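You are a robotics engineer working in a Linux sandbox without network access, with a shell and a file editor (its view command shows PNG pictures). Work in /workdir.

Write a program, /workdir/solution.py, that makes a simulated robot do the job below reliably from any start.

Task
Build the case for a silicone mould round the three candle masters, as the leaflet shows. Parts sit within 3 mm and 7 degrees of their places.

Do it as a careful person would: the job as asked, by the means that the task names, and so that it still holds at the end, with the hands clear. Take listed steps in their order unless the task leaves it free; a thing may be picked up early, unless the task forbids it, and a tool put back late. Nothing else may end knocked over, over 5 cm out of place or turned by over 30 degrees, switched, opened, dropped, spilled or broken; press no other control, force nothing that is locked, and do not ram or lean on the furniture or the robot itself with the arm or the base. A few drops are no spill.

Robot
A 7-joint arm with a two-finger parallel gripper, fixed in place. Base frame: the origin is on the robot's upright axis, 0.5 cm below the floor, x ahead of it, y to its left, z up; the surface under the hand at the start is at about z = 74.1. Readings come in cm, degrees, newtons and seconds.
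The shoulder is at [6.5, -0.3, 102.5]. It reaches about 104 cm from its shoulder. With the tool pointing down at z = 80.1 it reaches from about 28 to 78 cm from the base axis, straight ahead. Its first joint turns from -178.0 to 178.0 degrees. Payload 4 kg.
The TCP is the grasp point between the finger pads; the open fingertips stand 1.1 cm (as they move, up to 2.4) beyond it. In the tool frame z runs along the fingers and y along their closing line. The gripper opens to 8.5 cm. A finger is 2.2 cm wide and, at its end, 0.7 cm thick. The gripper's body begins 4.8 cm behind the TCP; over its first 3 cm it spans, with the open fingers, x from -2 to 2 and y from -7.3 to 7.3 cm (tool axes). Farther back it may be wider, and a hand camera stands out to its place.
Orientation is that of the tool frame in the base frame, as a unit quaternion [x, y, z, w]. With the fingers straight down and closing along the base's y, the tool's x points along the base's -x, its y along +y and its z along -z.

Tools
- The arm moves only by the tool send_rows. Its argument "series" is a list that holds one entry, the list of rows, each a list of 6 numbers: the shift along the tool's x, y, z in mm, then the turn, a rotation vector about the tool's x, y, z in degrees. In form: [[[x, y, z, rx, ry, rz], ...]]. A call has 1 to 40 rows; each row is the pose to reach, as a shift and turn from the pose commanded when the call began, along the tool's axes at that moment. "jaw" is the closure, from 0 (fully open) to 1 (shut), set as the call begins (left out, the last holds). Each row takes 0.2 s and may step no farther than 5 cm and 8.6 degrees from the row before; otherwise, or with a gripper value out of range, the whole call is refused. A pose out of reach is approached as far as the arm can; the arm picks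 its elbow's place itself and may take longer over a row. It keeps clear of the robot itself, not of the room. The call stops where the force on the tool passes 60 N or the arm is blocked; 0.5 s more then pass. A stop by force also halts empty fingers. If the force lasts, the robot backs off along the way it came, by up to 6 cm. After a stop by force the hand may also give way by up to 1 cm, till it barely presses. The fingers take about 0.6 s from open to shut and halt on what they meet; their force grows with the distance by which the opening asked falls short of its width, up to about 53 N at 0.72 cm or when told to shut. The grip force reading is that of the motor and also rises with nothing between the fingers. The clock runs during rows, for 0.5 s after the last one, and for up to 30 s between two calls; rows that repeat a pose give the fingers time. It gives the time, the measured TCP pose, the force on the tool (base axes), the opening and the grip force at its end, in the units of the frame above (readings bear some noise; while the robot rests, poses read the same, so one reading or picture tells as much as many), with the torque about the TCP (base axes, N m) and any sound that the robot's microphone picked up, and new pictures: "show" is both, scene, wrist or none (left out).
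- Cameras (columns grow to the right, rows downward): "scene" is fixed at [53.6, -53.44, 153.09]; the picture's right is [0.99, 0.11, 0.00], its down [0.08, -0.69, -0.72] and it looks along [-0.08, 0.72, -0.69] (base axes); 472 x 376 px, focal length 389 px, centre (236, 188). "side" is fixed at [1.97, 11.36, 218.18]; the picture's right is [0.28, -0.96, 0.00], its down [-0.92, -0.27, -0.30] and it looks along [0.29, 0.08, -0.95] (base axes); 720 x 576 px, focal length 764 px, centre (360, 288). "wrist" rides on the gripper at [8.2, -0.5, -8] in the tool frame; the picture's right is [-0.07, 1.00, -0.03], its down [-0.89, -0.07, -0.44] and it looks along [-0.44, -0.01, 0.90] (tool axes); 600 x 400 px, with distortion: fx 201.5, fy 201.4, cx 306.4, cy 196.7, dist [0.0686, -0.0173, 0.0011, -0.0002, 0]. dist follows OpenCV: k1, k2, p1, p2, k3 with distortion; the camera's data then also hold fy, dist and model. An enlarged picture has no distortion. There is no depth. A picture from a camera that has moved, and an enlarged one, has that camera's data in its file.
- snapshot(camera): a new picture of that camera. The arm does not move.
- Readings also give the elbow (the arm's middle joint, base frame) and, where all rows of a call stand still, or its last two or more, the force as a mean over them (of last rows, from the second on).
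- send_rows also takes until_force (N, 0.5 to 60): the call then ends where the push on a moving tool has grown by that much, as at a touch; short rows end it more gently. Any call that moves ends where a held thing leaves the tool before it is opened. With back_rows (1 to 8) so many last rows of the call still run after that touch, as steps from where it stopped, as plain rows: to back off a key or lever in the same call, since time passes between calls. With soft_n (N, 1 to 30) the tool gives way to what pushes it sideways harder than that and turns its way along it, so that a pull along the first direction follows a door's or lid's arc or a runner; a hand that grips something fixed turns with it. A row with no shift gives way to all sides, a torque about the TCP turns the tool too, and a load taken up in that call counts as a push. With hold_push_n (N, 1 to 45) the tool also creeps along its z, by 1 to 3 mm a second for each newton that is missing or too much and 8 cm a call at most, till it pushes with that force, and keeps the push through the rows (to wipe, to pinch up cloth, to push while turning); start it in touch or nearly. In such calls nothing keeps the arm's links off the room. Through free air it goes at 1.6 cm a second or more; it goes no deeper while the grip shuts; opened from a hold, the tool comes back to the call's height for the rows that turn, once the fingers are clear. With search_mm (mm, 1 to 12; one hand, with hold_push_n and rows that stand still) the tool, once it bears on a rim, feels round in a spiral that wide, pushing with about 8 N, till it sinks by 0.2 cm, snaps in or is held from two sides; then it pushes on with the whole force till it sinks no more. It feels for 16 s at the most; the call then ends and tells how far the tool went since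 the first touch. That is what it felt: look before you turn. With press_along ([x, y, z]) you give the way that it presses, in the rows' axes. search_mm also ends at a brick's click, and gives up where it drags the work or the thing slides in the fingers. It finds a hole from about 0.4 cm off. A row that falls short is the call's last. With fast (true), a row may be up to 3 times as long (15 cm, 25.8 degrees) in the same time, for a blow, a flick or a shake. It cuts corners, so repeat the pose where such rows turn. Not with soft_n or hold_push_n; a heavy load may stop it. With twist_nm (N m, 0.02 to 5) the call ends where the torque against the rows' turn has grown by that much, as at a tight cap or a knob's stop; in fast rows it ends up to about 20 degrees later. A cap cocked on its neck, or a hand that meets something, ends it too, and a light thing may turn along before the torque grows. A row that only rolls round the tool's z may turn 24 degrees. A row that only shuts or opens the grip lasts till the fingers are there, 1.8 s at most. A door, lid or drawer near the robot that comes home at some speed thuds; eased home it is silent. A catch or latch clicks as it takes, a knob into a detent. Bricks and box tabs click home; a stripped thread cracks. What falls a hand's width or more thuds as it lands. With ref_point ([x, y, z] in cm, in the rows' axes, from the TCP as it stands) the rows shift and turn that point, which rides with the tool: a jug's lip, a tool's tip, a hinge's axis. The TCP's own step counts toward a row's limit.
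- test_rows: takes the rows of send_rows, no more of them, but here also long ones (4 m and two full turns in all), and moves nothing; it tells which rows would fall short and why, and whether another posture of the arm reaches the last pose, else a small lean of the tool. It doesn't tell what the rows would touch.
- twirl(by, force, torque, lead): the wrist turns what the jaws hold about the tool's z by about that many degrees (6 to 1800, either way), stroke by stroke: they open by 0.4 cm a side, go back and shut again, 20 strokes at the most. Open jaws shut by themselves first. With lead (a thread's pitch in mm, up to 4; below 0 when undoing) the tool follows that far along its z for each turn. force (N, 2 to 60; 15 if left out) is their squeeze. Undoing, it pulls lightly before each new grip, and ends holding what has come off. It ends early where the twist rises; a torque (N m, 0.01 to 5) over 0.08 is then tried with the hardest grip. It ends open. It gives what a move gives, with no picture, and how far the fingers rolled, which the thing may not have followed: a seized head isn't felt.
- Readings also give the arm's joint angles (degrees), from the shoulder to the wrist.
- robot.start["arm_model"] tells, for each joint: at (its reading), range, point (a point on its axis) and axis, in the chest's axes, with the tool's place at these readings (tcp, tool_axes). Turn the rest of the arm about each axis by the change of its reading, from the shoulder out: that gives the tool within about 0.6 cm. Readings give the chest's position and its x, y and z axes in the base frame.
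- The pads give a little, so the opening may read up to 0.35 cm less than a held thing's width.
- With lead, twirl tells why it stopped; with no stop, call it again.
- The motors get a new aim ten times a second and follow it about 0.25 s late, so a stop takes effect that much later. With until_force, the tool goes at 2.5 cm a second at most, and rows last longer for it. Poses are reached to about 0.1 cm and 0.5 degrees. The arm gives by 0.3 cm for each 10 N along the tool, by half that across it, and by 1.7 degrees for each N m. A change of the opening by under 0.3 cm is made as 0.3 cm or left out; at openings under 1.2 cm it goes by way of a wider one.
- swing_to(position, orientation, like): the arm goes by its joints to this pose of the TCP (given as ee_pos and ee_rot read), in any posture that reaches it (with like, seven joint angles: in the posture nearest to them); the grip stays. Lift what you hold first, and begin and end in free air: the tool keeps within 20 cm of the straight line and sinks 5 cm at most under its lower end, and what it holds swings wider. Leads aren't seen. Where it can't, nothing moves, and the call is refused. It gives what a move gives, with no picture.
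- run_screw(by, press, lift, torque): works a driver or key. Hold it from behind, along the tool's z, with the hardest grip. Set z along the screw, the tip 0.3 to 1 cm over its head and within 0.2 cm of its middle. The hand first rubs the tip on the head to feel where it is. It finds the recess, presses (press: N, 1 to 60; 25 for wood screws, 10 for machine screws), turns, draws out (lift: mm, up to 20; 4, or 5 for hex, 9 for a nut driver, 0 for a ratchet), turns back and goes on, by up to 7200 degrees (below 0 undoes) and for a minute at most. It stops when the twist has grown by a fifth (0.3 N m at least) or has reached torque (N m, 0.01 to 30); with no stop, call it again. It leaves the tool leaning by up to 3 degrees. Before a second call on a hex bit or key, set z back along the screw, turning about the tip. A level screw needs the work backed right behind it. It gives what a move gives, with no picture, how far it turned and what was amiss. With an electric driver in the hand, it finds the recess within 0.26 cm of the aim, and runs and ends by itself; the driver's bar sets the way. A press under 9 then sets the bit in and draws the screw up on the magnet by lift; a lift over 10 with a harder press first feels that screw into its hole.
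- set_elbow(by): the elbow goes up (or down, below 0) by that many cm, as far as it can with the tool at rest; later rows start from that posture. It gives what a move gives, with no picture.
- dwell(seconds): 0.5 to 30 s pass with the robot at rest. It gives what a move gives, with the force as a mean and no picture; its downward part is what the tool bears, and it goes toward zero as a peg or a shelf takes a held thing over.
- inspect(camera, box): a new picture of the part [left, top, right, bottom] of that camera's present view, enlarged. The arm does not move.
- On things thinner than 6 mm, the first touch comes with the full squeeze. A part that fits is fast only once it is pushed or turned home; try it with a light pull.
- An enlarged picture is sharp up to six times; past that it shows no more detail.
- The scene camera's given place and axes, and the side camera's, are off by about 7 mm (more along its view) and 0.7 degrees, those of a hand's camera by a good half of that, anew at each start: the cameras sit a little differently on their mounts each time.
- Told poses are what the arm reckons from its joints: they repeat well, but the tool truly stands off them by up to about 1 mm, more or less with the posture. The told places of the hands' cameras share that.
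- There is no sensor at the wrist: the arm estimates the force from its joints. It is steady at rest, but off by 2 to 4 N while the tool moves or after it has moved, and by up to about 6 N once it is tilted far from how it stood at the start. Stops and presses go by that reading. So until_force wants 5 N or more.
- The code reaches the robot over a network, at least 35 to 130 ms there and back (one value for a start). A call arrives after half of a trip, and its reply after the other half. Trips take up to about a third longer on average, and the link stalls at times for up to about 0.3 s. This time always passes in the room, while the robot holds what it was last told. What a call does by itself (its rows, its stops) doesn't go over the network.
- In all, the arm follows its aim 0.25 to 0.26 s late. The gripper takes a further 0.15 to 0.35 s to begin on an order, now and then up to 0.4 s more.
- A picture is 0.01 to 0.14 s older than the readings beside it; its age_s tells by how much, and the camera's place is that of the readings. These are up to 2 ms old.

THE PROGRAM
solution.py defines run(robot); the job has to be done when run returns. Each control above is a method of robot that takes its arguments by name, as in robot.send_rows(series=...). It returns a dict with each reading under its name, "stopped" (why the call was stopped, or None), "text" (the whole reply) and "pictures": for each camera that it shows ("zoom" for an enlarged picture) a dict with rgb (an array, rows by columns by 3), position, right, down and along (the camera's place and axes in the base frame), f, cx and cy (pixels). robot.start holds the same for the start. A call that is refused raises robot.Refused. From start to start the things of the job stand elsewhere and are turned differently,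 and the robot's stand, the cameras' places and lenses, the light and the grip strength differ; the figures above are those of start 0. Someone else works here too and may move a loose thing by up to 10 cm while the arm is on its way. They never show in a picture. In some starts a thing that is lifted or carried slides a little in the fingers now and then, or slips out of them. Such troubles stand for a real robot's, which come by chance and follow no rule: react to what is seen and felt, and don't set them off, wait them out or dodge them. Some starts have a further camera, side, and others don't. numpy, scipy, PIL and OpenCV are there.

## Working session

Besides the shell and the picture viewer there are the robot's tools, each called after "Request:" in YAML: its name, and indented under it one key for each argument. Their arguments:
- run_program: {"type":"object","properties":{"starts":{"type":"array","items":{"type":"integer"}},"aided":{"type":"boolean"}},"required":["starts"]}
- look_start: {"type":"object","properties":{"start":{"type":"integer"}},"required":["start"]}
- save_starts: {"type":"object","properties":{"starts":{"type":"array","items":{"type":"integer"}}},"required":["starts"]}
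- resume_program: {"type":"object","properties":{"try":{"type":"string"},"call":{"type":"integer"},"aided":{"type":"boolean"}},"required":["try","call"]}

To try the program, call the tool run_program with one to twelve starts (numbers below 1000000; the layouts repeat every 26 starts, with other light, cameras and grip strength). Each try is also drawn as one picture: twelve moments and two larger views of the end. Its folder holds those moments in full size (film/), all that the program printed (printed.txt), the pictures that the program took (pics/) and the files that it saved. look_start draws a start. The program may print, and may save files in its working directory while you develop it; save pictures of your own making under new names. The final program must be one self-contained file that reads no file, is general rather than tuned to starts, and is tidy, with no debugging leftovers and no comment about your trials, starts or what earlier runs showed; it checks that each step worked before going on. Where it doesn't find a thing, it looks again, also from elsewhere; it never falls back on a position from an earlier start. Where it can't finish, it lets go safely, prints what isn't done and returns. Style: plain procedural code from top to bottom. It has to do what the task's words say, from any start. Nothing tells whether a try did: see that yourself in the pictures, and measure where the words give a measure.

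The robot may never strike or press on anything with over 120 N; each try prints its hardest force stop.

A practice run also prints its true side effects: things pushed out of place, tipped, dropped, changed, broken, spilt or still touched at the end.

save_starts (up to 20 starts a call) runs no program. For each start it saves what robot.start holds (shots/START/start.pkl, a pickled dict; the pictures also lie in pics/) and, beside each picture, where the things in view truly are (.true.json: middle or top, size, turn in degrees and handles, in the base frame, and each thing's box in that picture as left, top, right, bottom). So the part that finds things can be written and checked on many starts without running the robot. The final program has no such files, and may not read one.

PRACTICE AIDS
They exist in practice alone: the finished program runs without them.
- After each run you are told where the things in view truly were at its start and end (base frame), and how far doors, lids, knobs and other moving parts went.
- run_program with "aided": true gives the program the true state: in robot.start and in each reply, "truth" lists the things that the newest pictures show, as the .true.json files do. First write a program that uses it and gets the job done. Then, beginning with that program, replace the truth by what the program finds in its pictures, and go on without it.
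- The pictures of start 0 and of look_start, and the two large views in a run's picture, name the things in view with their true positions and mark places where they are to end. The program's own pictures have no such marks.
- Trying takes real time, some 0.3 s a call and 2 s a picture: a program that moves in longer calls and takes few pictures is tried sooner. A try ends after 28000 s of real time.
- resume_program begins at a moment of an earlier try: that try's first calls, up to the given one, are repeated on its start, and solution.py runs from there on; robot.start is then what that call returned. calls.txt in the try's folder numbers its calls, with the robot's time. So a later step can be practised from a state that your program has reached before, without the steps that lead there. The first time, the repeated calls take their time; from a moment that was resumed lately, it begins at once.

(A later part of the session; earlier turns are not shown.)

```bash
cd /workdir && cat src/60_find.py src/62_leaflet.py src/63_fallen.py src/65_survey.py
```

```text
# ---------------------------------------------------------------- finding the parts

def occupancy(w, kind, pictures, points, unseen=0.0):
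    """How well the pictures agree that these points have the colour of this kind of thing."""
    total = count = 0.0
    for picture in pictures:
        spots = pixels(picture, moved(inv(eye(w, picture)), points))
        free = sample(picture.free, spots)
        total, count = total + free * sample(likeness(w, picture, kind), spots), count + free
    lacking = np.maximum(min(2, len(pictures)) - count, 0)
    return ((total + lacking * np.sqrt(unseen)) / (count + lacking)) ** 2


def propose(w, kind, pictures, middle, half, stance=np.eye(4)):
    """The places and turns near the middle where the kind's shape best fills what has its colour."""
    shape, cell = w.shapes[kind], 0.4
    solid = stance @ w.scale
    box = moved(solid, shape.box)
    levels = box[:, 2].max() * np.array([0.45, 0.7, 0.9] if kind in PANELS else [0.1, 0.45, 0.8])
    grid = table_grid(middle, 0, w.plate.pose[2, 3], half, cell)
    layers = [occupancy(w, kind, pictures, grid + (0, 0, z)) for z in levels]
    yaws = np.arange(0, 180, 4 if np.ptp(box, axis=0)[:2].max() > 7 else 10)
    radius = cell * np.ceil((norm(box[:, :2], axis=1).max() + 2) / cell)
    merits = np.zeros((len(yaws),) + grid.shape[:2], np.float32)
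    for (k, yaw), (z, layer) in product(enumerate(yaws), zip(levels, layers)):
        points = moved(inv(solid), table_grid((0, 0), -yaw, z, radius, cell))
        distance = np.maximum(shape.low - points, points - shape.high).max(2)
        inside, ring = ramp(distance, cell / 2, -cell / 2), ramp(np.abs(distance - 1.2), 0.8, 0.6)
        merits[k] += cv2.filter2D(layer, -1, inside / inside.sum() - ring / ring.sum()) / len(levels)
    best = merits.max(0)
    peaks = np.argwhere((best == ndimage.maximum_filter(best, 9)) & (best > 0.2))
    peaks = sorted(map(tuple, peaks), key=lambda peak: -best[peak])[:25]
    return [upright(grid[peak], yaws[merits[(..., *peak)].argmax()]) @ stance for peak in peaks]


def add_thing(w, kind, pose):
    w.things.append(SimpleNamespace(kind=kind, pose=pose, lost=False, begun=False))
    return w.things[-1]


def group_of(w, kind):
    """The things that stand together with this one, and their poses from it: a long panel's rack."""
    if kind != "long":
        return [(kind, np.eye(4))]
    shifts = {"long": (0, 0, SLOT_FLOOR), "short": (0, 2 * SLOT_Y, SLOT_FLOOR), "block": (0, SLOT_Y, 0)}
    return [(member, frame(moved(w.scale, shift))) for member, shift in shifts.items()]


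def fit_on_table(w, group, pose, pictures, others, reaches=(6, 4, 3)):
    """Refines the place and the turn of a group of things that rests on the table."""
    members = [SimpleNamespace(kind=kind, pose=pose @ offset) for kind, offset in group]
    views = [(picture, inv(eye(w, picture))) for picture in pictures]

    def unpack(v):
        return upright(pose[:3, 3] + v[:3], v[3]) @ frame(-pose[:3, 3]) @ pose

    sights = [(m.kind, picture, others + [n for n in members if n is not m]) for m in members for picture, _ in views]
    result = fit(w, sights, lambda v: [view @ unpack(v) @ offset @ w.scale for _, offset in group for _, view in views],
                 (1, 1, 0.08, 15), reaches)
    result.pose = unpack(result.values)
    return result


def recognise(w, group, pose, pictures, others):
    """The best fit of the group near a proposed pose, over the turns that its colour leaves open."""
    kind = group[0][0]
    middle = moved(pose @ w.scale, w.shapes[kind].box).mean(0)
    showing = [p for p in pictures if sample(p.free, pixels(p, moved(inv(eye(w, p)), [middle])))[0] > 0.5]
    showing = sorted(showing, key=lambda p: norm(eye(w, p)[:3, 3] - middle) / p.f)[:4] or pictures[:1]
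    turns = (0, 180) if len(group) > 1 else (0,) if kind in PANELS + ("tie",) or pose[2, 2] < 0.9 else (0, 30, -30)
    results = [fit_on_table(w, group, pose @ upright((0, 0, 0), turn), showing, others) for turn in turns]
    return max(results, key=lambda result: result.share)


def centre_of(w, kind):
    """The middle of a thing's box, in its own frame."""
    return moved(w.scale, w.shapes[kind].box).mean(0)


def within(w, thing, points, margin):
    """Which points lie in a thing's box, grown by the margin."""
    shape, points = w.shapes[thing.kind], moved(inv(solid_pose(w, thing)), points)
    return ((points > shape.low - margin) & (points < shape.high + margin)).all(-1)


def overlaps(w, kind, pose, others):
    """Whether a thing at this pose would have its middle in one of the others, or its foot in the plate."""
    middle = moved(pose, centre_of(w, kind))
    foot = np.r_[middle[:2], moved(pose @ w.scale, w.shapes[kind].skin)[:, 2].min() + 1.3]
    return any(within(w, thing, foot if thing.kind == "plate" else middle, 0.0 if thing.kind in BASES else 0.5)
               for thing in others)


def hunt(merit, span, step, count):
    """The parameters, within the span of zero, that have most merit: a random search that narrows."""
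    dice = np.random.default_rng(0)
    trials = dice.uniform(-1, 1, (count, len(span))) * span
    for width in np.geomspace(2, 0.3, 8):
        best = trials[np.argsort(-merit(trials))[:30]]
        trials = np.repeat(best, 30, 0) + dice.normal(size=(900, len(span))) * step * width
        trials = np.vstack([best, trials.clip(np.negative(span), span)])
    return best[0]


def find_leaflet(w, pictures):
    """Finds the white sheet that leans behind the plate. False if it is not seen."""
    marks = [(x, 0.03 * sign, sign) for x, sign in product(np.linspace(-0.45, 0.45, 7), (-1, 1))]
    marks += [(side * (0.5 - 0.03 * sign), up, sign)
              for side, up, sign in product((-1, 1), (0.04, 0.12, 0.2, 0.3), (-1, 1))]
    across, up, signs = np.array(marks).T
    behind = upright(w.plate.pose[:3, 3], bearing(w, w.plate.pose[:3, 3]) - 90) @ frame((0, 20, 0))

    def merit(trials):
        x, y, yaw, width, lean = trials.T[..., None] + np.reshape((0, 0, 0, 40, 30), (5, 1, 1))
        flat = x + 1j * y + width * (across + 1j * up * np.sin(np.radians(lean))) * np.exp(1j * np.radians(yaw))
        points = np.dstack([flat.real, flat.imag, width * up * np.cos(np.radians(lean))])
        return occupancy(w, "leaflet", pictures, moved(behind, points), 0.5) @ signs / (signs > 0).sum()

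    x, y, yaw, width, lean = hunt(merit, (30, 25, 50, 9, 6), (1, 1, 2, 1.5, 2), 60000)
    pose = behind @ upright((x, y, 0), yaw) @ frame(turn=(-30 - lean, 0, 0))

    def unpack(v):
        return pose @ frame(v[:3], v[3:6]) @ np.diag([1 + width / 40 + v[6]] * 3 + [1])

    result = fit(w, [("leaflet", picture, w.things) for picture in pictures],
                 lambda v: [inv(eye(w, picture)) @ unpack(v) for picture in pictures],
                 (1, 1, 1, 3, 2, 2, 0.05), (14, 10, 6, 4))
    if result.share < 0.6:
        return False
    w.leaflet = add_thing(w, "leaflet", unpack(result.values))
    return True


def read_leaflet(w):
    """The masters from left to right in the leaflet's view from above, or None. Turns the plate's axes to match."""
    if w.plate.pose[:3, 0] @ w.leaflet.pose[:3, 0] < 0:
        w.plate.pose = w.plate.pose @ upright((0, 0, 0), 180)
    points = moved(w.leaflet.pose, cuboid(np.arange(10.5, 18.5, 0.1), [0], np.arange(4, 9.5, 0.1)))
    middle = points.mean(0)
    for yaw, tilt, lean in ((0, 50, 0), (-90, 0, -20), (90, 0, 20)):
        if travel(w, view_pose(w, middle, bearing(w, middle) + yaw, 30, tilt, lean, lean)):
            pictures = [take_picture(w, points)]
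            inks = {kind: ndimage.uniform_filter(occupancy(w, kind, pictures, points).reshape(80, -1), 11)
                    for kind in MASTERS}
            LOG('ink', [(round(float(i.max()), 2), int(i.max(1).argmax())) for i in inks.values()])
            if all(ink.max() > 0.2 for ink in inks.values()):
                return sorted(MASTERS, key=lambda kind: inks[kind].max(1).argmax())
    return None


def tumbled_poses(w, kind, pictures, middle, half, others):
    """For each patch of the kind's colour near the middle, the poses at any tilt in which its shape fills it."""
    shape, cell, centre = w.shapes[kind], 0.4, centre_of(w, kind)
    corner = np.r_[middle[:2] - half, w.plate.pose[2, 3] - cell]
    grid = corner + cell * np.moveaxis(np.indices((round(2 * half / cell),) * 2 + (30,)), 0, -1)
    volume = occupancy(w, kind, pictures, grid)
    for thing in others:
        volume[within(w, thing, grid, 0.0 if thing.kind in BASES else 0.6)] = 0
    blurred = ndimage.gaussian_filter(volume, 3, mode="constant")
    peaks = np.argwhere((blurred == ndimage.maximum_filter(blurred, 15)) & (blurred > 0.08))
    normals = (shape.left + shape.right) / norm(shape.left + shape.right, axis=1, keepdims=True)
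    outer = np.random.default_rng(0).choice(np.flatnonzero(outside_by(shape, shape.points + normals) > 0.5), 70)
    marks = np.vstack([moved(w.scale, shape.points[outer]) + out * normals[outer] - centre for out in (-0.35, 0.8)])
    for peak in sorted(map(tuple, peaks), key=lambda peak: -blurred[peak])[:4]:
        poses = []
        for stance in (frame(), frame(turn=(90, 0, 0)), frame(turn=(0, 180 if kind in MASTERS else 90, 0))):
            def merit(trials):
                turns = Rotation.from_euler("ZYX", trials[:, 3:], degrees=True).as_matrix()
                points = turns @ moved(stance, marks).T + (grid[peak] - corner + trials[:, :3])[..., None]
                filled = ndimage.map_coordinates(volume, points.transpose(1, 0, 2) / cell, order=1)
                return filled @ np.repeat((1.0, -0.5), 70) / 70 - np.abs(trials[:, 4:]).sum(1) / 1500

            reach = 1 + 0.7 * np.ptp(marks, axis=0).max() / 2
            best = hunt(merit, (reach, reach, 3, 180, 45, 45), (0.5, 0.5, 0.4, 6, 5, 7), 8000)
            pose = frame(grid[peak] + best[:3], Rotation.from_euler("ZYX", best[3:], degrees=True).as_rotvec(degrees=True))
            poses += [pose @ upright((0, 0, 0), yaw) @ stance @ frame(-centre)
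                      for yaw in (range(0, 360, 45) if kind in MASTERS else (0, 180) if kind == "post" else (0,))]
        yield poses


# ---------------------------------------------------------------- the survey of the table

def things_of(w, *kinds):
    return [thing for thing in w.things if thing.kind in kinds]


def all_but(w, *things):
    return [other for other in w.things if not any(other is thing for thing in things)]


def find_kind(w, kind, pictures):
    """Adds the things of this kind that the pictures show. True once all of them are known."""
    group = group_of(w, kind)
    proposals = propose(w, kind, pictures, w.plate.pose[:3, 3], 76) if len(things_of(w, kind)) < COUNTS[kind] else []
    for pose in proposals:
        if len(things_of(w, kind)) < COUNTS[kind] and not overlaps(w, kind, pose, w.things):
            result = recognise(w, group, pose, pictures, w.things)
            on_edge, in_view = [count.reshape(len(group), -1).sum(1) for count in (result.on_edge, result.in_view)]
            if result.share > 0.66 and (on_edge > 0.45 * np.maximum(in_view, 80)).all():
                for member, offset in group:
                    add_thing(w, member, result.pose @ offset)
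    return len(things_of(w, kind)) == COUNTS[kind]


def measure_heights(w, pictures):
    """Fits the kit's upright scale to the posts and masters. The top of the plate stays where it is."""
    things = things_of(w, "post", *MASTERS)
    pairs = list(product(range(len(things)), pictures))

    def place(v):
        stretch = frame((0, 0, -PLATE_TOP * v[-1])) @ (w.scale + np.diag([0, 0, v[-1], 0]))
        poses = [t.pose @ upright((x, y, 0), yaw) @ stretch for t, (x, y, yaw) in zip(things, v[:-1].reshape(-1, 3))]
        return [inv(eye(w, picture)) @ poses[k] for k, picture in pairs]

    values = fit(w, [(things[k].kind, picture, all_but(w, things[k])) for k, picture in pairs], place,
                 (0.3, 0.3, 5) * len(things) + (0.15,), (10, 7, 5, 3, 3)).values
    for thing, (x, y, yaw) in zip(things, values[:-1].reshape(-1, 3)):
        thing.pose = thing.pose @ upright((x, y, 0), yaw)
    for thing in w.things:
        thing.pose = raised(thing.pose, -PLATE_TOP * values[-1])
    w.scale[2, 2] += values[-1]


def survey(w):
    """Looks over the table, from further sides while something is missing. True if all is found."""
    pictures = []
    for yaw, sides, height in ((-90, range(-62, 44, 15), 31), (90, range(-40, 51, 15), 33),
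                               (-120, range(-60, 49, 12), 29)):
        for side in sides:
            if travel(w, overlook(w, side, w.plate.pose[2, 3] + height, yaw)):
                pictures.append(take_picture(w))
        found = [bool(things_of(w, "leaflet")) or find_leaflet(w, pictures)]
        found += [find_kind(w, kind, pictures) for kind in MASTERS + ("post",)]
        if things_of(w, "post"):
            measure_heights(w, pictures)
        if all([found[0]] + [find_kind(w, kind, pictures) for kind in COUNTS if kind != "short"]):
            return True
    return False


def fit_table(w, pictures):
    """The table's left, back and front edge as half planes, or None if the pictures do not show them."""
    ahead = upright(w.plate.pose[:3, 3], bearing(w, w.plate.pose[:3, 3]))
    share, inset = np.array(list(product(np.linspace(0.1, 0.9, 12), (-4, -1.5, -0.4, 0.4, 1.5, 4)))).T
    typical = np.array([0, 55, 35, 25])

    def contrasts(trials):
        yaw, left, back, front = (trials + typical).T[..., None]
        flat = np.exp(1j * np.radians(yaw)) * np.array([share * (back + front) - front + 1j * (left - inset),
                                                        back - inset + 1j * (left - 25 * share),
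                                                        inset - front + 1j * (left - 60 * share)])
        points = moved(ahead, np.stack([flat.real, flat.imag, 0 * flat.real], -1))
        return occupancy(w, "table", pictures, points, 0.5) @ np.sign(inset) / (inset > 0).sum()

    best = hunt(lambda trials: contrasts(trials).sum(0), (40, 40, 30, 25), (1.5, 2, 2, 2), 20000)
    yaw, *reaches = best + typical
    normals = [ahead[:2, :3] @ direction(yaw + side) for side in (90, 0, 180)]
    LOG('table', best + typical, contrasts(best[None]).ravel())
    if contrasts(best[None]).min() < 0.3:
        return None
    return np.array([(*normal, -normal @ ahead[:2, 3] - reach) for normal, reach in zip(normals, reaches)])


def calibrate_scene_camera(w):
    """Measures the error of the fixed camera's mount from the plate and the parts around it."""
    things = [w.plate] + things_of(w, "post", "tie", *MASTERS)
    close = take_picture(w, corners_of(w, w.plate), 5.0, "scene")
    pictures = [close] + [take_picture(w, corners_of(w, thing), 4.0, "scene") for thing in things[1:]]
    _, spots, normals = outline(w.shapes["plate"], close, inv(close.told) @ solid_pose(w, w.plate))
    grey = likeness(w, close, "plate")

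    def merit(shifts):
        return sum(np.sign(-k) * sample(grey, spots + k * normals + shifts[:, None]).mean(1) for k in (-8, -3, 3, 8))

    right, down = np.degrees(hunt(merit, (0.06 * close.f,) * 2, (2, 2), 2000) / close.f)
    error = frame(turn=(down, -right, 0))
    for count, reaches in ((1, (12, 8, 5)), (len(things), (20, 14, 10, 6, 4, 3))):
        pairs = list(zip(things, pictures))[:count]
        result = fit(w, [(thing.kind, picture, all_but(w, thing)) for thing, picture in pairs],
                     lambda v: [inv(p.told @ error @ frame(v[:3], v[3:])) @ solid_pose(w, t) for t, p in pairs],
                     (0.7, 0.7, 1.2, 0.7, 0.7, 0.7), reaches)
        error = error @ frame(result.values[:3], result.values[3:])
    if result.share > 0.6:
        w.mount_error["scene"] = error
        w.calibrated.append("scene")
```

```bash
cd /workdir && cat src/68_review.py src/70_plan.py
```

```text
# ---------------------------------------------------------------- looking again

def look_at(w, thing, margin=2.0):
    """Enlarged pictures of a thing from the calibrated cameras."""
    return [take_picture(w, corners_of(w, thing), margin, camera) for camera in w.calibrated]


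def look_round(w, middle, half):
    """Pictures of a part of the table from several sides."""
    region, pictures = middle + lathed([(half, 0), (half, 5)]), []
    for yaw, tilt, lean, aside in ((-90, -22, 0, 0), (-90, 10, 22, 12), (-90, 0, -8, -17), (-50, 35, 0, 0)):
        if travel(w, view_pose(w, middle, bearing(w, middle) + yaw, 32, tilt, lean, aside)):
            pictures.append(take_picture(w, region, 0))
    return pictures + [take_picture(w, region, 0, w.calibrated[-1])]


def riders(w, thing):
    """The parts that stand on the plate or in a block."""
    return [part for part in things_of(w, *COUNTS) if thing.kind in BASES and part is not w.held
            and within(w, thing, moved(part.pose, centre_of(w, part.kind)), (0, 0, 12))]


def set_pose(w, thing, pose):
    """Gives a thing a new pose, and takes along what stands on it."""
    for part in riders(w, thing):
        part.pose = pose @ inv(thing.pose) @ part.pose
    thing.pose, thing.lost = pose, False


def confirm(w, thing, pictures):
    """Measures a resting thing anew. False, and the thing counts as lost, if it is not about where it was."""
    play = [(0.5, 0.002), (0.5, 0.002), (0.002, 3)] if thing.kind in BASES else [(0.5, 0.4), (0.5, 0.4), (0.15, 5)]
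    spread = (np.abs(thing.pose[:3, :3]).T @ play).T.ravel()
    result = fit_pose(w, thing.kind, thing.pose, pictures, all_but(w, thing), spread, (6, 4, 3))
    if result.share < 0.8:
        wider = fit_pose(w, thing.kind, thing.pose, pictures, all_but(w, thing), spread, (20, 14, 9, 6, 4))
        result = wider if wider.share > result.share + 0.07 else result
    LOG('confirm', thing.kind, result.values, result.on_edge, result.in_view)
    if result.share > (0.45 if thing.kind in BASES else 0.6):
        set_pose(w, thing, result.pose)
    elif result.in_view.sum() > 40:
        thing.lost = True
    return not thing.lost


def sightings(w, thing, pictures, middle, half):
    """Fits of a lost thing near the middle: standing on the table or at a block, then lying in any way."""
    kind, carried = thing.kind, riders(w, thing)
    others = [other for other in all_but(w, thing, *carried) if not other.lost]
    if kind in PANELS:
        guesses = [[block.pose @ frame(moved(w.scale, shift)) for shift in
                    product((0, -3, 3), (-SLOT_Y, SLOT_Y), (SLOT_FLOOR, BLOCK_TOP))]
                   for block in things_of(w, "block") if norm(block.pose[:3, 3] - middle) < half]
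    else:
        guesses = []
        group = [(member.kind, inv(thing.pose) @ member.pose) for member in [thing] + carried]
        for pose in propose(w, kind, pictures, middle, half)[:6]:
            if not overlaps(w, kind, pose, others):
                yield recognise(w, group, pose, pictures, others)
    for poses in chain(guesses, [] if kind in BASES else tumbled_poses(w, kind, pictures, middle, half, others)):
        results = [fit_pose(w, kind, pose, pictures, others, (1, 1, 1, 15, 15, 15), (16, 11, 8, 5, 3)) for pose in poses]
        yield from sorted((r for r in results if not overlaps(w, kind, r.pose, others)), key=lambda r: -r.share)[:1]


def search(w, thing, pictures, middle, half):
    """Gives a lost thing the pose at which the pictures show it, if they do."""
    best = SimpleNamespace(share=0.64, pose=None)
    for result in sightings(w, thing, pictures, middle, half):
        best = max(best, result, key=lambda r: r.share)
        if best.share > 0.82:
            break
    LOG('search', thing.kind, best.share, best.pose is not None and (moved(best.pose, centre_of(w, thing.kind)), best.pose[2, :3]))
    if best.pose is not None:
        flipped = thing.kind == "plate" and best.pose[:3, 0] @ thing.pose[:3, 0] < 0
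        set_pose(w, thing, best.pose @ upright((0, 0, 0), 180 * flipped))


def review(w, place, half=17.0):
    """Looks at a place from several sides, and finds again what is no longer where it was."""
    middle = np.r_[place[:2], w.plate.pose[2, 3]]
    pictures = look_round(w, middle, half)
    for kinds in (BASES, COUNTS):
        things = [thing for thing in things_of(w, *kinds) if thing is not w.held]
        for thing in things:
            if norm(thing.pose[:2, 3] - middle[:2]) < half:
                confirm(w, thing, pictures)
        for thing in things:
            if thing.lost:
                search(w, thing, pictures, middle, half + 7)


def seek(w, thing):
    """Looks for a lost thing further round the place where it was last known. False if it is not seen."""
    place = thing.pose[:3, 3]
    for away, yaw in ((0, 0), (24, 90), (24, -90), (18, 180), (18, 0)):
        if thing.lost:
            review(w, place + away * direction(bearing(w, place) + yaw), 24.0)
    return not thing.lost


# ---------------------------------------------------------------- where parts can rest

def make_rest(kind, base, offset, depth=0.0, cost=0.0):
    """A place for a part: its pose on a base thing (or on the table), and how deep it is set in there."""
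    return SimpleNamespace(kind=kind, base=base, offset=offset, depth=depth, cost=cost)


def pose_of(rest):
    return rest.offset if rest.base is None else rest.base.pose @ rest.offset


def make_seats(w, order):
    """The places of the parts on the plate, in the order of the leaflet's steps."""
    pins = SOCKET_FLOOR + POST_TOP
    rows = [(kind, (k - 1) * PEG_PITCH, 0, 0, PLATE_TOP, PEG_TOP) for k, kind in enumerate(order)]
    rows += [("post", x, y, 0, SOCKET_FLOOR, PLATE_TOP) for y, x in product((POST_Y, -POST_Y), (POST_X, -POST_X))]
    rows += [("long", 0, y, 0, PLATE_TOP, pins) for y in (POST_Y, -POST_Y)]
    rows += [("short", x, 0, 90, PLATE_TOP, pins) for x in (-POST_X, POST_X)]
    rows += [("tie", x, 0, 90, SOCKET_FLOOR + POST_SHOULDER, pins) for x in (-POST_X, POST_X)]
    return [make_rest(kind, w.plate, upright(moved(w.scale, (x, y, z)), yaw), (top - z) * w.scale[2, 2])
            for kind, x, y, yaw, z, top in rows]


def turns_of(w, kind):
    """The turns that leave a part looking the same."""
    if kind in MASTERS + ("post",):
        return [upright((0, 0, 0), yaw) for yaw in (0, 90, 180, 270)]
    over = frame(2 * centre_of(w, kind), (180, 0, 0))
    return [upright((0, 0, 0), yaw) @ flip for flip, yaw in product((np.eye(4), over), (0, 180))]


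def sits_in(w, part, seat):
    """Whether the part is within 3 mm and 7 degrees of this seat."""
    centre = centre_of(w, part.kind)
    errors = [inv(pose_of(seat) @ turn) @ part.pose for turn in turns_of(w, part.kind)]
    return part.kind == seat.kind and not part.lost and any(
        norm(moved(error, centre) - centre) < 0.3 and norm(turn_of(error)) < 7 for error in errors)


def open_seats(w):
    return [seat for seat in w.seats if not any(sits_in(w, part, seat) for part in things_of(w, seat.kind))]


def free_spot(w, part):
    """A place on the table, well within reach, that is far from all other things."""
    grid = table_grid(w.plate.pose[:3, 3], 0, w.plate.pose[2, 3], cell=1.0).reshape(-1, 3)
    room = KDTree(obstacles(w, part)[:, :2]).query(grid[:, :2])[0]
    away = grid[:, :2] - w.shoulder[:2]
    merit = (room.clip(0, 16) - 3 * (beyond(w.table_bounds, grid) + 3).clip(0)
             - 0.4 * (np.abs(norm(away, axis=1) - 52) - 6).clip(0) - 0.03 * np.abs(heading(away.T) - w.ahead))
    return grid[merit.argmax()]


def table_rests(w, part):
    """The ways to set a part down on a free spot; the more easily it would topple, the more they cost."""
    spot, rests = free_spot(w, part), []
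    stances = [(0, 0, 0), (0, 90, 0)] + {"post": []}.get(part.kind, [(0, 22, 0) if part.kind in MASTERS else (90, 0, 0)])
    for stance, yaw in product(stances, (0, 45, 90, 135, 180, 270)):
        turn = frame(turn=stance) @ frame(-centre_of(w, part.kind))
        size = np.ptp(moved(turn @ w.scale, w.shapes[part.kind].box), axis=0)
        if yaw < 180 or (stance[1] and part.kind in MASTERS + ("post",)):
            pose = upright(spot + (0, 0, size[2] / 2), bearing(w, spot) + yaw) @ turn
            rests.append(make_rest(part.kind, None, pose, cost=size[2] / size[:2].min() + stance[1] % 90 / 3))
    return rests


def slot_rests(w, part):
    """The ways to stand a panel in the empty slots of the blocks, on its foot or on its end."""
    rests = []
    for block, side in product(things_of(w, "block") if part.kind in PANELS else [], (-1, 1)):
        slot = frame(moved(w.scale, (0, side * SLOT_Y, SLOT_FLOOR)))
        on_end = frame((0, 0, size_of(w, part.kind)[0] / 2), (0, 90, 0)) @ frame(-centre_of(w, part.kind))
        if not block.lost and not overlaps(w, "short", block.pose @ slot, all_but(w, part)):
            stances = [on_end] + [np.eye(4)] * (part.kind == "short" or side < 0)
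            depth = (BLOCK_TOP - SLOT_FLOOR) * w.scale[2, 2]
            rests += [make_rest(part.kind, block, slot @ stance, depth, 2.0) for stance in stances]
    return rests


# ---------------------------------------------------------------- choosing grasps

def size_of(w, kind):
    return np.ptp(moved(w.scale, w.shapes[kind].box), axis=0)


def grip_sites(w, kind, tilt):
    """Where a part can be held with the hand at this tilt.

    A site is its cost, the part's width there, the part's stance, a point in that stance, and how far
    beyond the point the fingertips reach.
    """
    length, width, top = size_of(w, kind)
    sine = np.sin(np.radians(tilt))
    low = 0.25 + 0.9 * abs(sine)
    standing, on_side = np.eye(4), frame((0, top / 2, width / 2), (90, 0, 0))
    if kind == "post":
        return [(cost, width, standing, (0, 0, top - 3.2), bite) for cost, bite in ((0, 1.6), (4, 0))]
    if kind in MASTERS:
        x, half, z = moved(w.scale, HEADS[kind])
        return [(0, width, standing, (sine, 0, low), 0)] + [
            (8, 2 * half, upright((0, 0, 0), yaw), (x + sine, 0, z + low), 0)
            for yaw in ((0, 30, -30) if kind == "fluted" else (0,))]
    sites = []
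    for share in (0, -0.12, 0.12, -0.25, 0.25, -0.36, 0.36):
        cost, x = 10 * abs(share), share * length
        if kind == "tie":
            sites += [(cost, width, standing, (x + sine, 0, low), 0), (cost, top, on_side, (x + sine, 0, low), 0)]
        else:
            sites += [(cost, width, standing, (x, 0, top - 1), 1.0), (cost + 4, width, standing, (x, 0, top - 1), 0.2),
                      (cost + 4, top, on_side, (x, 0, 1.1 * abs(sine)), 0)]
    return sites


def grips(w, kind):
    """The ways to hold a part, best first: cost, width, and the part's pose in the tool frame."""
    options = []
    for tilt in (-90, -72, -60, -52, -45, -37, -30, -15, -7, 0, 5, 10, 17, 25, 33, 40, 47, 55, 62, 75, 90):
        for cost, width, stance, point, bite in grip_sites(w, kind, tilt):
            pose = inv(hand_pose(point, 0, tilt) @ frame((0, 0, bite - fingertip(width)))) @ stance
            body = hand_boxes(width)[[3, 7, 8, 9, 10, 11, 12]]
            if box_clearance(body, moved(pose @ w.scale, w.shapes[kind].skin)) > 0.3:
                options.append(SimpleNamespace(cost=cost + abs(tilt) / (12 if tilt > 0 else 8), width=width, pose=pose))
    return sorted(options, key=lambda grip: grip.cost)


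def clear_level(w):
    """A height over the finished case and all loose parts."""
    return w.plate.pose[2, 3] + (SOCKET_FLOOR + POST_TOP) * w.scale[2, 2] + 2.5


def way_cost(w, way, gap, cloud):
    """What speaks against the open hand taking this way; infinite if it cannot."""
    postures = []
    for pose in way:
        postures.append(posture(w, pose))
        if postures[-1] is None:
            return np.inf
    boxes, upward = hand_boxes(gap), way[0][2, :3]
    heights = (boxes * upward).min(1).sum(1) + way[0][2, 3] - w.plate.pose[2, 3]
    if heights.min() < -0.1 or heights[8:].min() < 0.8 or beyond(w.arm_bounds, moved(way[0], (0, 0, -HAND_LENGTH))) > 8:
        return np.inf
    clearance = 3.0
    for (first, last), share in product(zip(way, way[1:]), (0, 0.3, 0.6)):
        clearance = min(clearance, hand_clearance(first + share * (last - first), gap, cloud))
        if clearance < 0.15:
            return np.inf
    turn, _, _, bend, _, _, roll = postures[1]
    return 1.0 / clearance + abs(roll) / 400 + max(0, 25 - bend) / 10 + max(0, turn - 90) / 5


def best_hold(w, kind, pose, grip, straight, cloud, askew=((0, 0),)):
    """The best way for the hand to hold a part at this pose by this grip, leaning or turned as askew allows.

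    The way leads straight out by so much, then on till the part and the fingers are clear.
    """
    best = SimpleNamespace(cost=np.inf)
    pads = frame((0, 0, fingertip(grip.width) - 0.8))
    own = moved(pose @ w.scale, w.shapes[kind].skin)
    tips_touch = kind in PANELS and grip.width > 1
    cloud = np.vstack([own, cloud - (0, 0, 0.3 * tips_touch)])
    for turn in turns_of(w, kind):
        square = pose @ turn @ inv(grip.pose)
        out = straight * ((0, 0, 1) - square[2, 1] * square[:3, 1])
        rise = max(clear_level(w) - own[:, 2].min(), own[:, 2].max() + 4 - square[2, 3], straight)
        for (lean, skew), play in product(askew if square[2, 2] < -0.3 else (), (2.0, 0.9)):
            penalty = abs(lean) + abs(skew) / 3
            if penalty + 2 / play < best.cost:
                tool = square @ pads @ frame(turn=(lean, 0, 0) + skew * square[2, :3]) @ inv(pads)
                way = [tool, frame(out) @ tool, within_reach(w, frame((*out[:2], rise)) @ tool)]
                gap = min(grip.width + play + abs(skew) / 10, FULL_GAP)
                cost = penalty + way_cost(w, way, gap, cloud)
                if cost < best.cost:
                    best = SimpleNamespace(cost=cost, way=way, gap=gap, turn=turn)
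    return best


def surroundings(w, part, pose):
    cloud = obstacles(w, part)
    return cloud[norm(cloud - pose[:3, 3], axis=1) < 42]


def best_pick(w, part, grip, cloud):
    """The best way to take a part. A standing panel leans, and a lying bar turns, to suit the closing fingers."""
    straight, askew = 1.0, [(0, 0)]
    if grip.width < 1:
        straight, askew = 2.2, [(lean, 0) for lean in (0, 2, -2, 4, -4, 6, -6, 9, -9)]
    elif grip.width < 3 and np.ptp(skin(w, part)[:, 2]) < 3:
        askew = [(0, skew) for skew in (0, 25, -25, 38, -38, 50, -50)]
    return best_hold(w, part.kind, part.pose, grip, straight, cloud, askew)


def best_put(w, part, grip, rest, cloud):
    return best_hold(w, part.kind, pose_of(rest), grip, rest.depth + HOVER, cloud)


def plan_move(w, part, rests):
    """The best grip for taking the part to one of the rests, with the holds at both ends."""
    best = SimpleNamespace(cost=np.inf)
    around, *clouds = [surroundings(w, part, pose) for pose in [part.pose] + [pose_of(rest) for rest in rests]]
    for grip in [w.grip] if part is w.held else grips(w, part.kind):
        if grip.cost + min(rest.cost for rest in rests) + 2.5 > best.cost:
            break
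        pick = SimpleNamespace(cost=0) if part is w.held else best_pick(w, part, grip, around)
        for rest, cloud in zip(rests, clouds):
            cost = grip.cost + pick.cost + rest.cost
            if cost + 1 < best.cost:
                put = best_put(w, part, grip, rest, cloud)
                if cost + put.cost < best.cost:
                    best = SimpleNamespace(cost=cost + put.cost, part=part, grip=grip, pick=pick, put=put, rest=rest)
    return best


def plan_detour(w, part, seat):
    """The first move of the best way to the seat on which the part is set down and taken anew."""
    stops = table_rests(w, part) + slot_rests(w, part)
    options = grips(w, part.kind)
    clouds = [surroundings(w, part, pose_of(rest)) for rest in [seat] + stops]
    holds = np.array([[best_put(w, part, grip, rest, cloud).cost for grip in options]
                      for rest, cloud in zip([seat] + stops, clouds)])
    to_go = np.r_[0, np.full(len(stops), np.inf)]
    for _ in range(3):
        by_grip = (holds + to_go[:, None]).min(0) + [grip.cost for grip in options]
        to_go[1:] = (holds[1:] + by_grip).min(1) + [stop.cost + 8 for stop in stops]
    for stop, cost in zip(stops, to_go[1:]):
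        stop.cost = cost
    return plan_move(w, part, stops)
```

```bash
cd /workdir && cat src/75_handle.py src/90_run.py; cat dev/rec.py dev/h4.py dev/mk.sh dev/t7.py
```

```text
# ---------------------------------------------------------------- handling

def holding(w):
    return w.held is not None and w.gap > 0.4 * w.grip.width and w.reply["gripper_force"] > 10


def rise(w):
    """Draws the hand up till it, and what it holds, is clear of the things under it."""
    cloud = obstacles(w)
    top = cloud[norm(cloud[:, :2] - w.aim[:2, 3], axis=1) < 8, 2].max(initial=0)
    lowest = moved(w.aim, (0, 0, fingertip(0)))[2]
    if w.held is not None:
        lowest = min(lowest, skin(w, w.held)[:, 2].min())
    by = max(clear_level(w), top + 2) - lowest
    if by > 0.3:
        glide(w, [within_reach(w, raised(w.aim, step), STRETCH) for step in (min(by, 3.5), by)], speed=8)


def let_go(w, gap):
    """Opens the fingers so far, draws the hand up and opens it fully."""
    w.held = None
    set_gap(w, gap)
    rise(w)
    set_gap(w, FULL_GAP)


def still_there(w, part):
    """Whether the hand camera shows the part where the fingers are about to close."""
    picture = take_picture(w, corners_of(w, part))
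    result = fit_pose(w, part.kind, part.pose, [picture], all_but(w, part), (0.2, 0.2, 0.2, 2, 2, 2), (14, 9, 6, 4))
    LOG('still', result.values, result.on_edge, result.in_view)
    return result.share > 0.45 or result.in_view.sum() < 25


def pick_up(w, plan):
    """Takes the part and lifts it. False if it is not well in the hand then."""
    part, grip = plan.part, plan.grip
    if not travel(w, plan.pick.way[2]) or not confirm(w, part, look_at(w, part)):
        return False
    pick = best_pick(w, part, grip, surroundings(w, part, part.pose))
    if np.isinf(pick.cost):
        return False
    down, lifted, high = pick.way
    if norm(turn_of(inv(w.aim) @ high)) > 10 and not travel(w, high):
        return False
    set_gap(w, pick.gap)
    if glide(w, [high, lifted, down], until_force=12) and still_there(w, part):
        set_gap(w, 0)
        w.held, w.grip = part, grip
        if holding(w) and glide(w, [lifted, high], speed=8) and holding(w) and measure_grip(w):
            rise(w)
            return holding(w)
    LOG('GRASP FAILED', w.reply["stopped"], w.gap, w.tool[2, 3] - down[2, 3])
    if holding(w):
        glide(w, [lifted, down], until_force=7)
    let_go(w, pick.gap)
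    return False


def measure_grip(w, error=np.eye(4)):
    """Measures how the held part sits in the fingers, where it may have slid. False if it is not made out.

    The error is how far off the hand sees the things on the table.
    """
    part, best = w.held, None
    pictures = look_at(w, part)
    for picture in pictures[1:]:
        picture.told = error @ picture.told
    across = np.abs(w.grip.pose[1, :3]).round()
    square = abs(w.gap + 0.05 - w.grip.width) < 0.12
    loose = np.r_[0.6 - 0.54 * across, 1 + 4 * np.maximum(across, not square)]
    trials = [(0, 0, (0.06,) * 3 + (0.5,) * 3, (8, 5, 4))]
    trials += [(sag, pivot, loose, (32, 22, 15, 10, 7, 5, 4)) for sag, pivot in product((0, 0.6, 1.4, 2.4), (0, 10, -10))]
    pads = w.tool @ frame((0, 0, fingertip(w.gap) - 0.8))
    for sag, pivot, spread, reaches in trials:
        guess = raised(pads @ frame(turn=(0, pivot, 0)) @ inv(pads) @ w.tool @ w.grip.pose, -sag)
        result = fit_pose(w, part.kind, guess, pictures, all_but(w, part), spread, reaches)
        result.merit = result.on_edge.sum() / (result.in_view.sum() + 10)
        if best is None or result.merit > best.merit + 0.04:
            best = result
        if best.merit > 0.8 and spread is loose:
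            break
    d = inv(w.tool @ w.grip.pose) @ best.pose; LOG('hold', 'SLID' if norm(d[:3, 3]) > .25 else '', d[:3, 3], turn_of(d), best.on_edge, best.in_view)
    if best.merit > 0.45:
        w.grip.pose, part.pose = inv(w.tool) @ best.pose, best.pose
    return best.merit > 0.45


def measure_base(w, base):
    """How far off the hand sees the thing that is to take the held part; None if that has been moved."""
    if base is None:
        return np.eye(4)
    seen = fit_pose(w, base.kind, base.pose, [take_picture(w, corners_of(w, base), 1.0)], all_but(w, base),
                    (0.1, 0.1, 0.04, 0.02, 0.02, 0.2), (6, 4, 3))
    LOG('base', seen.values[[0, 1, 2, 5]], seen.on_edge, seen.in_view)
    if seen.share > 0.6:
        return seen.pose @ inv(base.pose)
    return np.eye(4) if confirm(w, base, look_at(w, base)) else None


def line_up(w, rest, turn):
    """Brings the held part right over its rest. Gives the part's pose in the rest, or None."""
    goal = pose_of(rest) @ turn
    for _ in range(5):
        hover = raised(goal, rest.depth + HOVER) @ inv(w.grip.pose)
        arrived = glide(w, [hover], until_force=10)
        if not arrived and holding(w):
            glide(w, [raised(w.aim, 1.0)])
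        error = measure_base(w, rest.base) if holding(w) else None
        if error is None or not measure_grip(w, error):
            return None
        goal = error @ pose_of(rest) @ turn
        correction = inv(hover) @ raised(goal, rest.depth + HOVER) @ inv(w.grip.pose)
        if arrived and norm(correction[:3, 3]) < 0.25 and norm(turn_of(correction)) < 2:
            return goal
        if np.isinf(best_put(w, w.held, w.grip, rest, surroundings(w, w.held, goal)).cost):
            return None
    return None


def put_down(w, rest):
    """Sets the held part into a rest and lets go. False if it is not seen there afterwards."""
    part = w.held
    put = best_put(w, part, w.grip, rest, surroundings(w, part, pose_of(rest)))
    if np.isinf(put.cost) or not travel(w, put.way[2]) or not holding(w):
        return False
    for nudge in ((0, 0), (0, 0.12), (0, -0.12), (0.12, 0), (-0.12, 0)):
        goal = line_up(w, rest, put.turn)
        if goal is None:
            return False
        aim = goal @ frame((*nudge, 0)) @ inv(w.grip.pose)
        glide(w, [raised(aim, rest.depth + HOVER / 2)], speed=3, until_force=7)
        glide(w, [raised(aim, -0.6)], speed=2, until_force=7)
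        LOG('down', (w.reply["stopped"] or '')[:30], (inv(goal) @ part.pose)[:3, 3], w.reply["force"], w.gap)
        if holding(w) and 0.2 < part.pose[2, 3] - goal[2, 3] < rest.depth - 0.35:
            glide(w, [raised(aim, -0.6)], speed=2, until_force=15)
            LOG('PUSH', (inv(goal) @ part.pose)[:3, 3])
        if not holding(w):
            return False
        if part.pose[2, 3] - goal[2, 3] < (HOVER if rest.base is None else 0.35):
            part.pose = pose_of(rest) @ put.turn
            let_go(w, put.gap)
            return confirm(w, part, look_at(w, part))
    return False


def set_aside(w):
    """Lowers the held part on to a free spot, however it is held, and lets go."""
    spot = free_spot(w, w.held)
    travel(w, hand_pose(np.r_[spot[:2], clear_level(w) + 12], bearing(w, spot)))
    if holding(w):
        glide(w, [raised(w.aim, spot[2] - w.aim[2, 3])], until_force=7)
    let_go(w, w.grip.width + 1)


# ---------------------------------------------------------------- the job

def next_move(w, seat, regrasp):
    """The best move towards filling this seat, or None.

    A part that was begun with comes first. Where no part can be taken, a loose neighbour is moved away.
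    """
    loose = [part for part in things_of(w, *COUNTS) if not any(sits_in(w, part, other) for other in w.seats)]
    parts = [part for part in loose if part.kind == seat.kind]
    parts = [part for part in parts if part is w.held] or [part for part in parts if part.begun] or parts
    parts = [part for part in parts if not part.lost] or [part for part in parts if seek(w, part)]
    plans = [] if regrasp else [plan_move(w, part, [seat]) for part in parts]
    if all(plan.cost > 25 for plan in plans):
        plans += [plan_detour(w, part, seat) for part in parts]
    if w.held is None and all(np.isinf(plan.cost) for plan in plans):
        places = [part.pose[:3, 3] for part in parts] + [pose_of(seat)[:3, 3]]
        plans = [plan_move(w, other, table_rests(w, other)) for other in loose if parts and other.kind != seat.kind
                 and not other.lost and KDTree(skin(w, other)).query(places)[0].min() < 7]
    plans = [plan for plan in plans if np.isfinite(plan.cost)]
    return min(plans, key=lambda plan: plan.cost + norm(plan.part.pose[:3, 3] - w.shoulder) / 20, default=None)


def fill(w, seat):
    """Brings a part into this seat, looking round and trying again after each setback. False if it gave up."""
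    stuck = 0
    for _ in range(16):
        plan = next_move(w, seat, regrasp=stuck > 0) if stuck < 2 else None
        LOG('==', seat.kind, w.reply['time_s'], plan and SAY(plan, seat))
        if plan is None and w.held is None:
            return False
        part = plan.part if plan else w.held
        part.begun = True
        went_well = plan and (part is w.held or pick_up(w, plan)) and put_down(w, plan.rest)
        if plan and holding(w):
            rise(w)
            base = plan.rest.base
            if base is not None and base.lost:
                review(w, base.pose[:3, 3])
            else:
                stuck += 1
            continue
        if holding(w):
            set_aside(w)
        elif w.held is not None:
            LOG('LOST', w.reply["stopped"], w.gap)
            let_go(w, w.grip.width + 1)
        stuck = 0
        if not went_well or (plan.rest is seat and not sits_in(w, part, seat)):
            review(w, part.pose[:3, 3])
        if sits_in(w, part, seat):
            return True
    return False


def build(w):
    """Fills the seats in their order, then looks the case over and mends what is amiss."""
    for _ in range(2 * len(w.seats)):
        if not open_seats(w):
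            review(w, w.plate.pose[:3, 3])
        if not open_seats(w) or not seek(w, w.plate) or not fill(w, open_seats(w)[0]):
            return


def withdraw(w):
    """Sets down whatever is still held, and takes the hand back to where it began."""
    if w.held is not None:
        set_aside(w)
    travel(w, w.home)


def make_world(robot):
    """All that the program knows of the robot and the table."""
    start = robot.start
    w = SimpleNamespace(robot=robot, shapes=make_shapes(), things=[], held=None, grip=None, scale=np.eye(4),
                        mount_error={"wrist": np.eye(4), "scene": np.eye(4)}, calibrated=[])
    note(w, start)
    w.aim = w.home = w.tool
    w.mount = inv(w.tool) @ told_pose(start["pictures"]["wrist"])
    first, second = start["arm_model"]["point"][:2]
    w.shoulder = start["chest position"] + np.r_[first[:2], second[2]] @ np.array(start["chest axes"])
    return w


def run(robot):
    w = make_world(robot)
    if not find_plate(w):
        print("Nothing is built: the plate was not found.")
    elif not survey(w):
        missing = [NAMES[kind] for kind, count in COUNTS.items() if len(things_of(w, kind)) < count]
        print("Nothing is built. Not found:", ", ".join(missing) or "the leaflet")
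    elif (order := read_leaflet(w)) is None:
        print("Nothing is built: the leaflet could not be read.")
    else:
        set_bounds(w)
        calibrate_scene_camera(w)
        w.seats = make_seats(w, order)
        LOG(order, w.calibrated, np.diag(w.scale), dump(w, 'w0.pkl'))
        build(w)
        undone = [NAMES[seat.kind] for seat in open_seats(w)]
        print("Not in place: " + ", ".join(undone) if undone else "The case is built.")
    withdraw(w)

# ---- development harness: records every call
import pickle, time, traceback
class Rec:
    def __init__(s, robot):
        s.r=robot; s.start=robot.start; s.Refused=robot.Refused; s.log=[]
    def __getattr__(s,n):
        def f(**k):
            try: r=getattr(s.r,n)(**k)
            except s.Refused as e:
                s.log.append((n,k,str(e))); print('REFUSED',n,e); raise
            q=dict(r); q['pictures']={c:{**p,'rgb':None} for c,p in r.get('pictures',{}).items()}
            s.log.append((n,k,q)); return r
        return f
    def save(s): pickle.dump((s.start,s.log),open('log.pkl','wb'))

np.set_printoptions(precision=2,suppress=True,linewidth=250)
LOGF=open('log.txt','w')
def LOG(*a): print('[%d]'%len(ROB.log),*[round(float(x),2) if isinstance(x,float) else x for x in a],file=LOGF,flush=True)
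def dump(w,name='w.pkl'):
    d={k:v for k,v in vars(w).items() if k not in('robot','shapes')}
    d['robot']=SimpleNamespace(start={**w.robot.start})
    pickle.dump(d,open(name,'wb')); return ''
def SAY(pl,seat):
    g=inv(pl.grip.pose); t=lambda p:np.degrees(np.arcsin(p[2,:2])).round()
    return 'cost %.0f pick %s put %s x%.1f w%.1f r%.0f -> %s'%(pl.cost,t(pl.pick.way[0]) if hasattr(pl.pick,'way') else 'held',t(pl.put.way[0]),g[0,3],pl.grip.width,norm((pl.part.pose[:3,3]-W.shoulder)[:2]),'seat' if pl.rest is seat else ('SLOT' if pl.rest.base else 'TABLE')+str(pose_of(pl.rest)[2,:3]))
KNOWN=[]
def spy(w):
    if not KNOWN: return
    for c in ('side','scene'):
        if c in w.robot.start['pictures']: break
    for t in w.robot.snapshot(camera=c).get('truth') or []:
        if not any(k['name']==t['name'] and norm(np.subtract(k['centre'],t['centre']))<.25 for k in KNOWN):
            KNOWN.append(t); z=t['foot_top_z'][0]-w.plate.pose[2,3]
            if t['name'] not in('leaflet','white tray') and (t['tilt']>1 or z<.65): LOG('TRUTH',t['name'],t['centre'],t['yaw'],t['tilt'],'z0 %.1f'%z)
_run,_mw,_rv=run,make_world,review
def make_world(robot):
    global W
    W=_mw(robot); return W
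def review(w,place,half=17.0):
    LOG('REVIEW',place); dump(w,'wr%d.pkl'%len(ROB.log)); _rv(w,place,half); spy(w)
def run(robot):
    global ROB
    ROB=Rec(robot); KNOWN.extend(robot.start.get('truth') or [])
    try: _run(ROB)
    finally: ROB.save(); dump(W)
#!/bin/bash
cd /workdir; cat src/*.py "$@" > solution.py; python3 -m py_compile solution.py && wc -l solution.py
from lib import *
for d in sorted(glob.glob('runs/01[56]_*')):
    w,pic,out,log=load(d); vars(w).update(pickle.load(open(d+'/w0.pkl','rb')))
    L=open(d+'/log.txt').read().splitlines(); a,b=[int([l for l in L if k in l][-1].split(']')[0][1:]) for k in('touch','ink')]
    P=[pic(j) for j in range(len(out)) if a<out[j][0]<b-1]; t0=time.time()
    E=fit_table(w,P)
    if E is None: continue
    print(d[5:],'shoulder',E[:,:2]@w.shoulder[:2]+E[:,2],'nearest parts',(np.vstack([skin(w,t) for t in things_of(w,*COUNTS)])[:,:2]@E[:,:2].T+E[:,2]).max(0),'%.1fs'%(time.time()-t0),end=' ')
    far=[]
    for i,(n,k,r) in enumerate(log):
        if not isinstance(r,str) and n in('send_rows','swing_to'):
            note(w,r); c=np.vstack([moved(w.tool,cuboid(*bx.T)) for bx in hand_boxes(w.gap)]); far.append((round(float((c[:,:2]@E[0,:2]+E[0,2]).max()),1),i,round(float(norm(r['force'])))))
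    print('hand',sorted(far)[-2:],'survey',max(f for f in far if f[1]<b))
```

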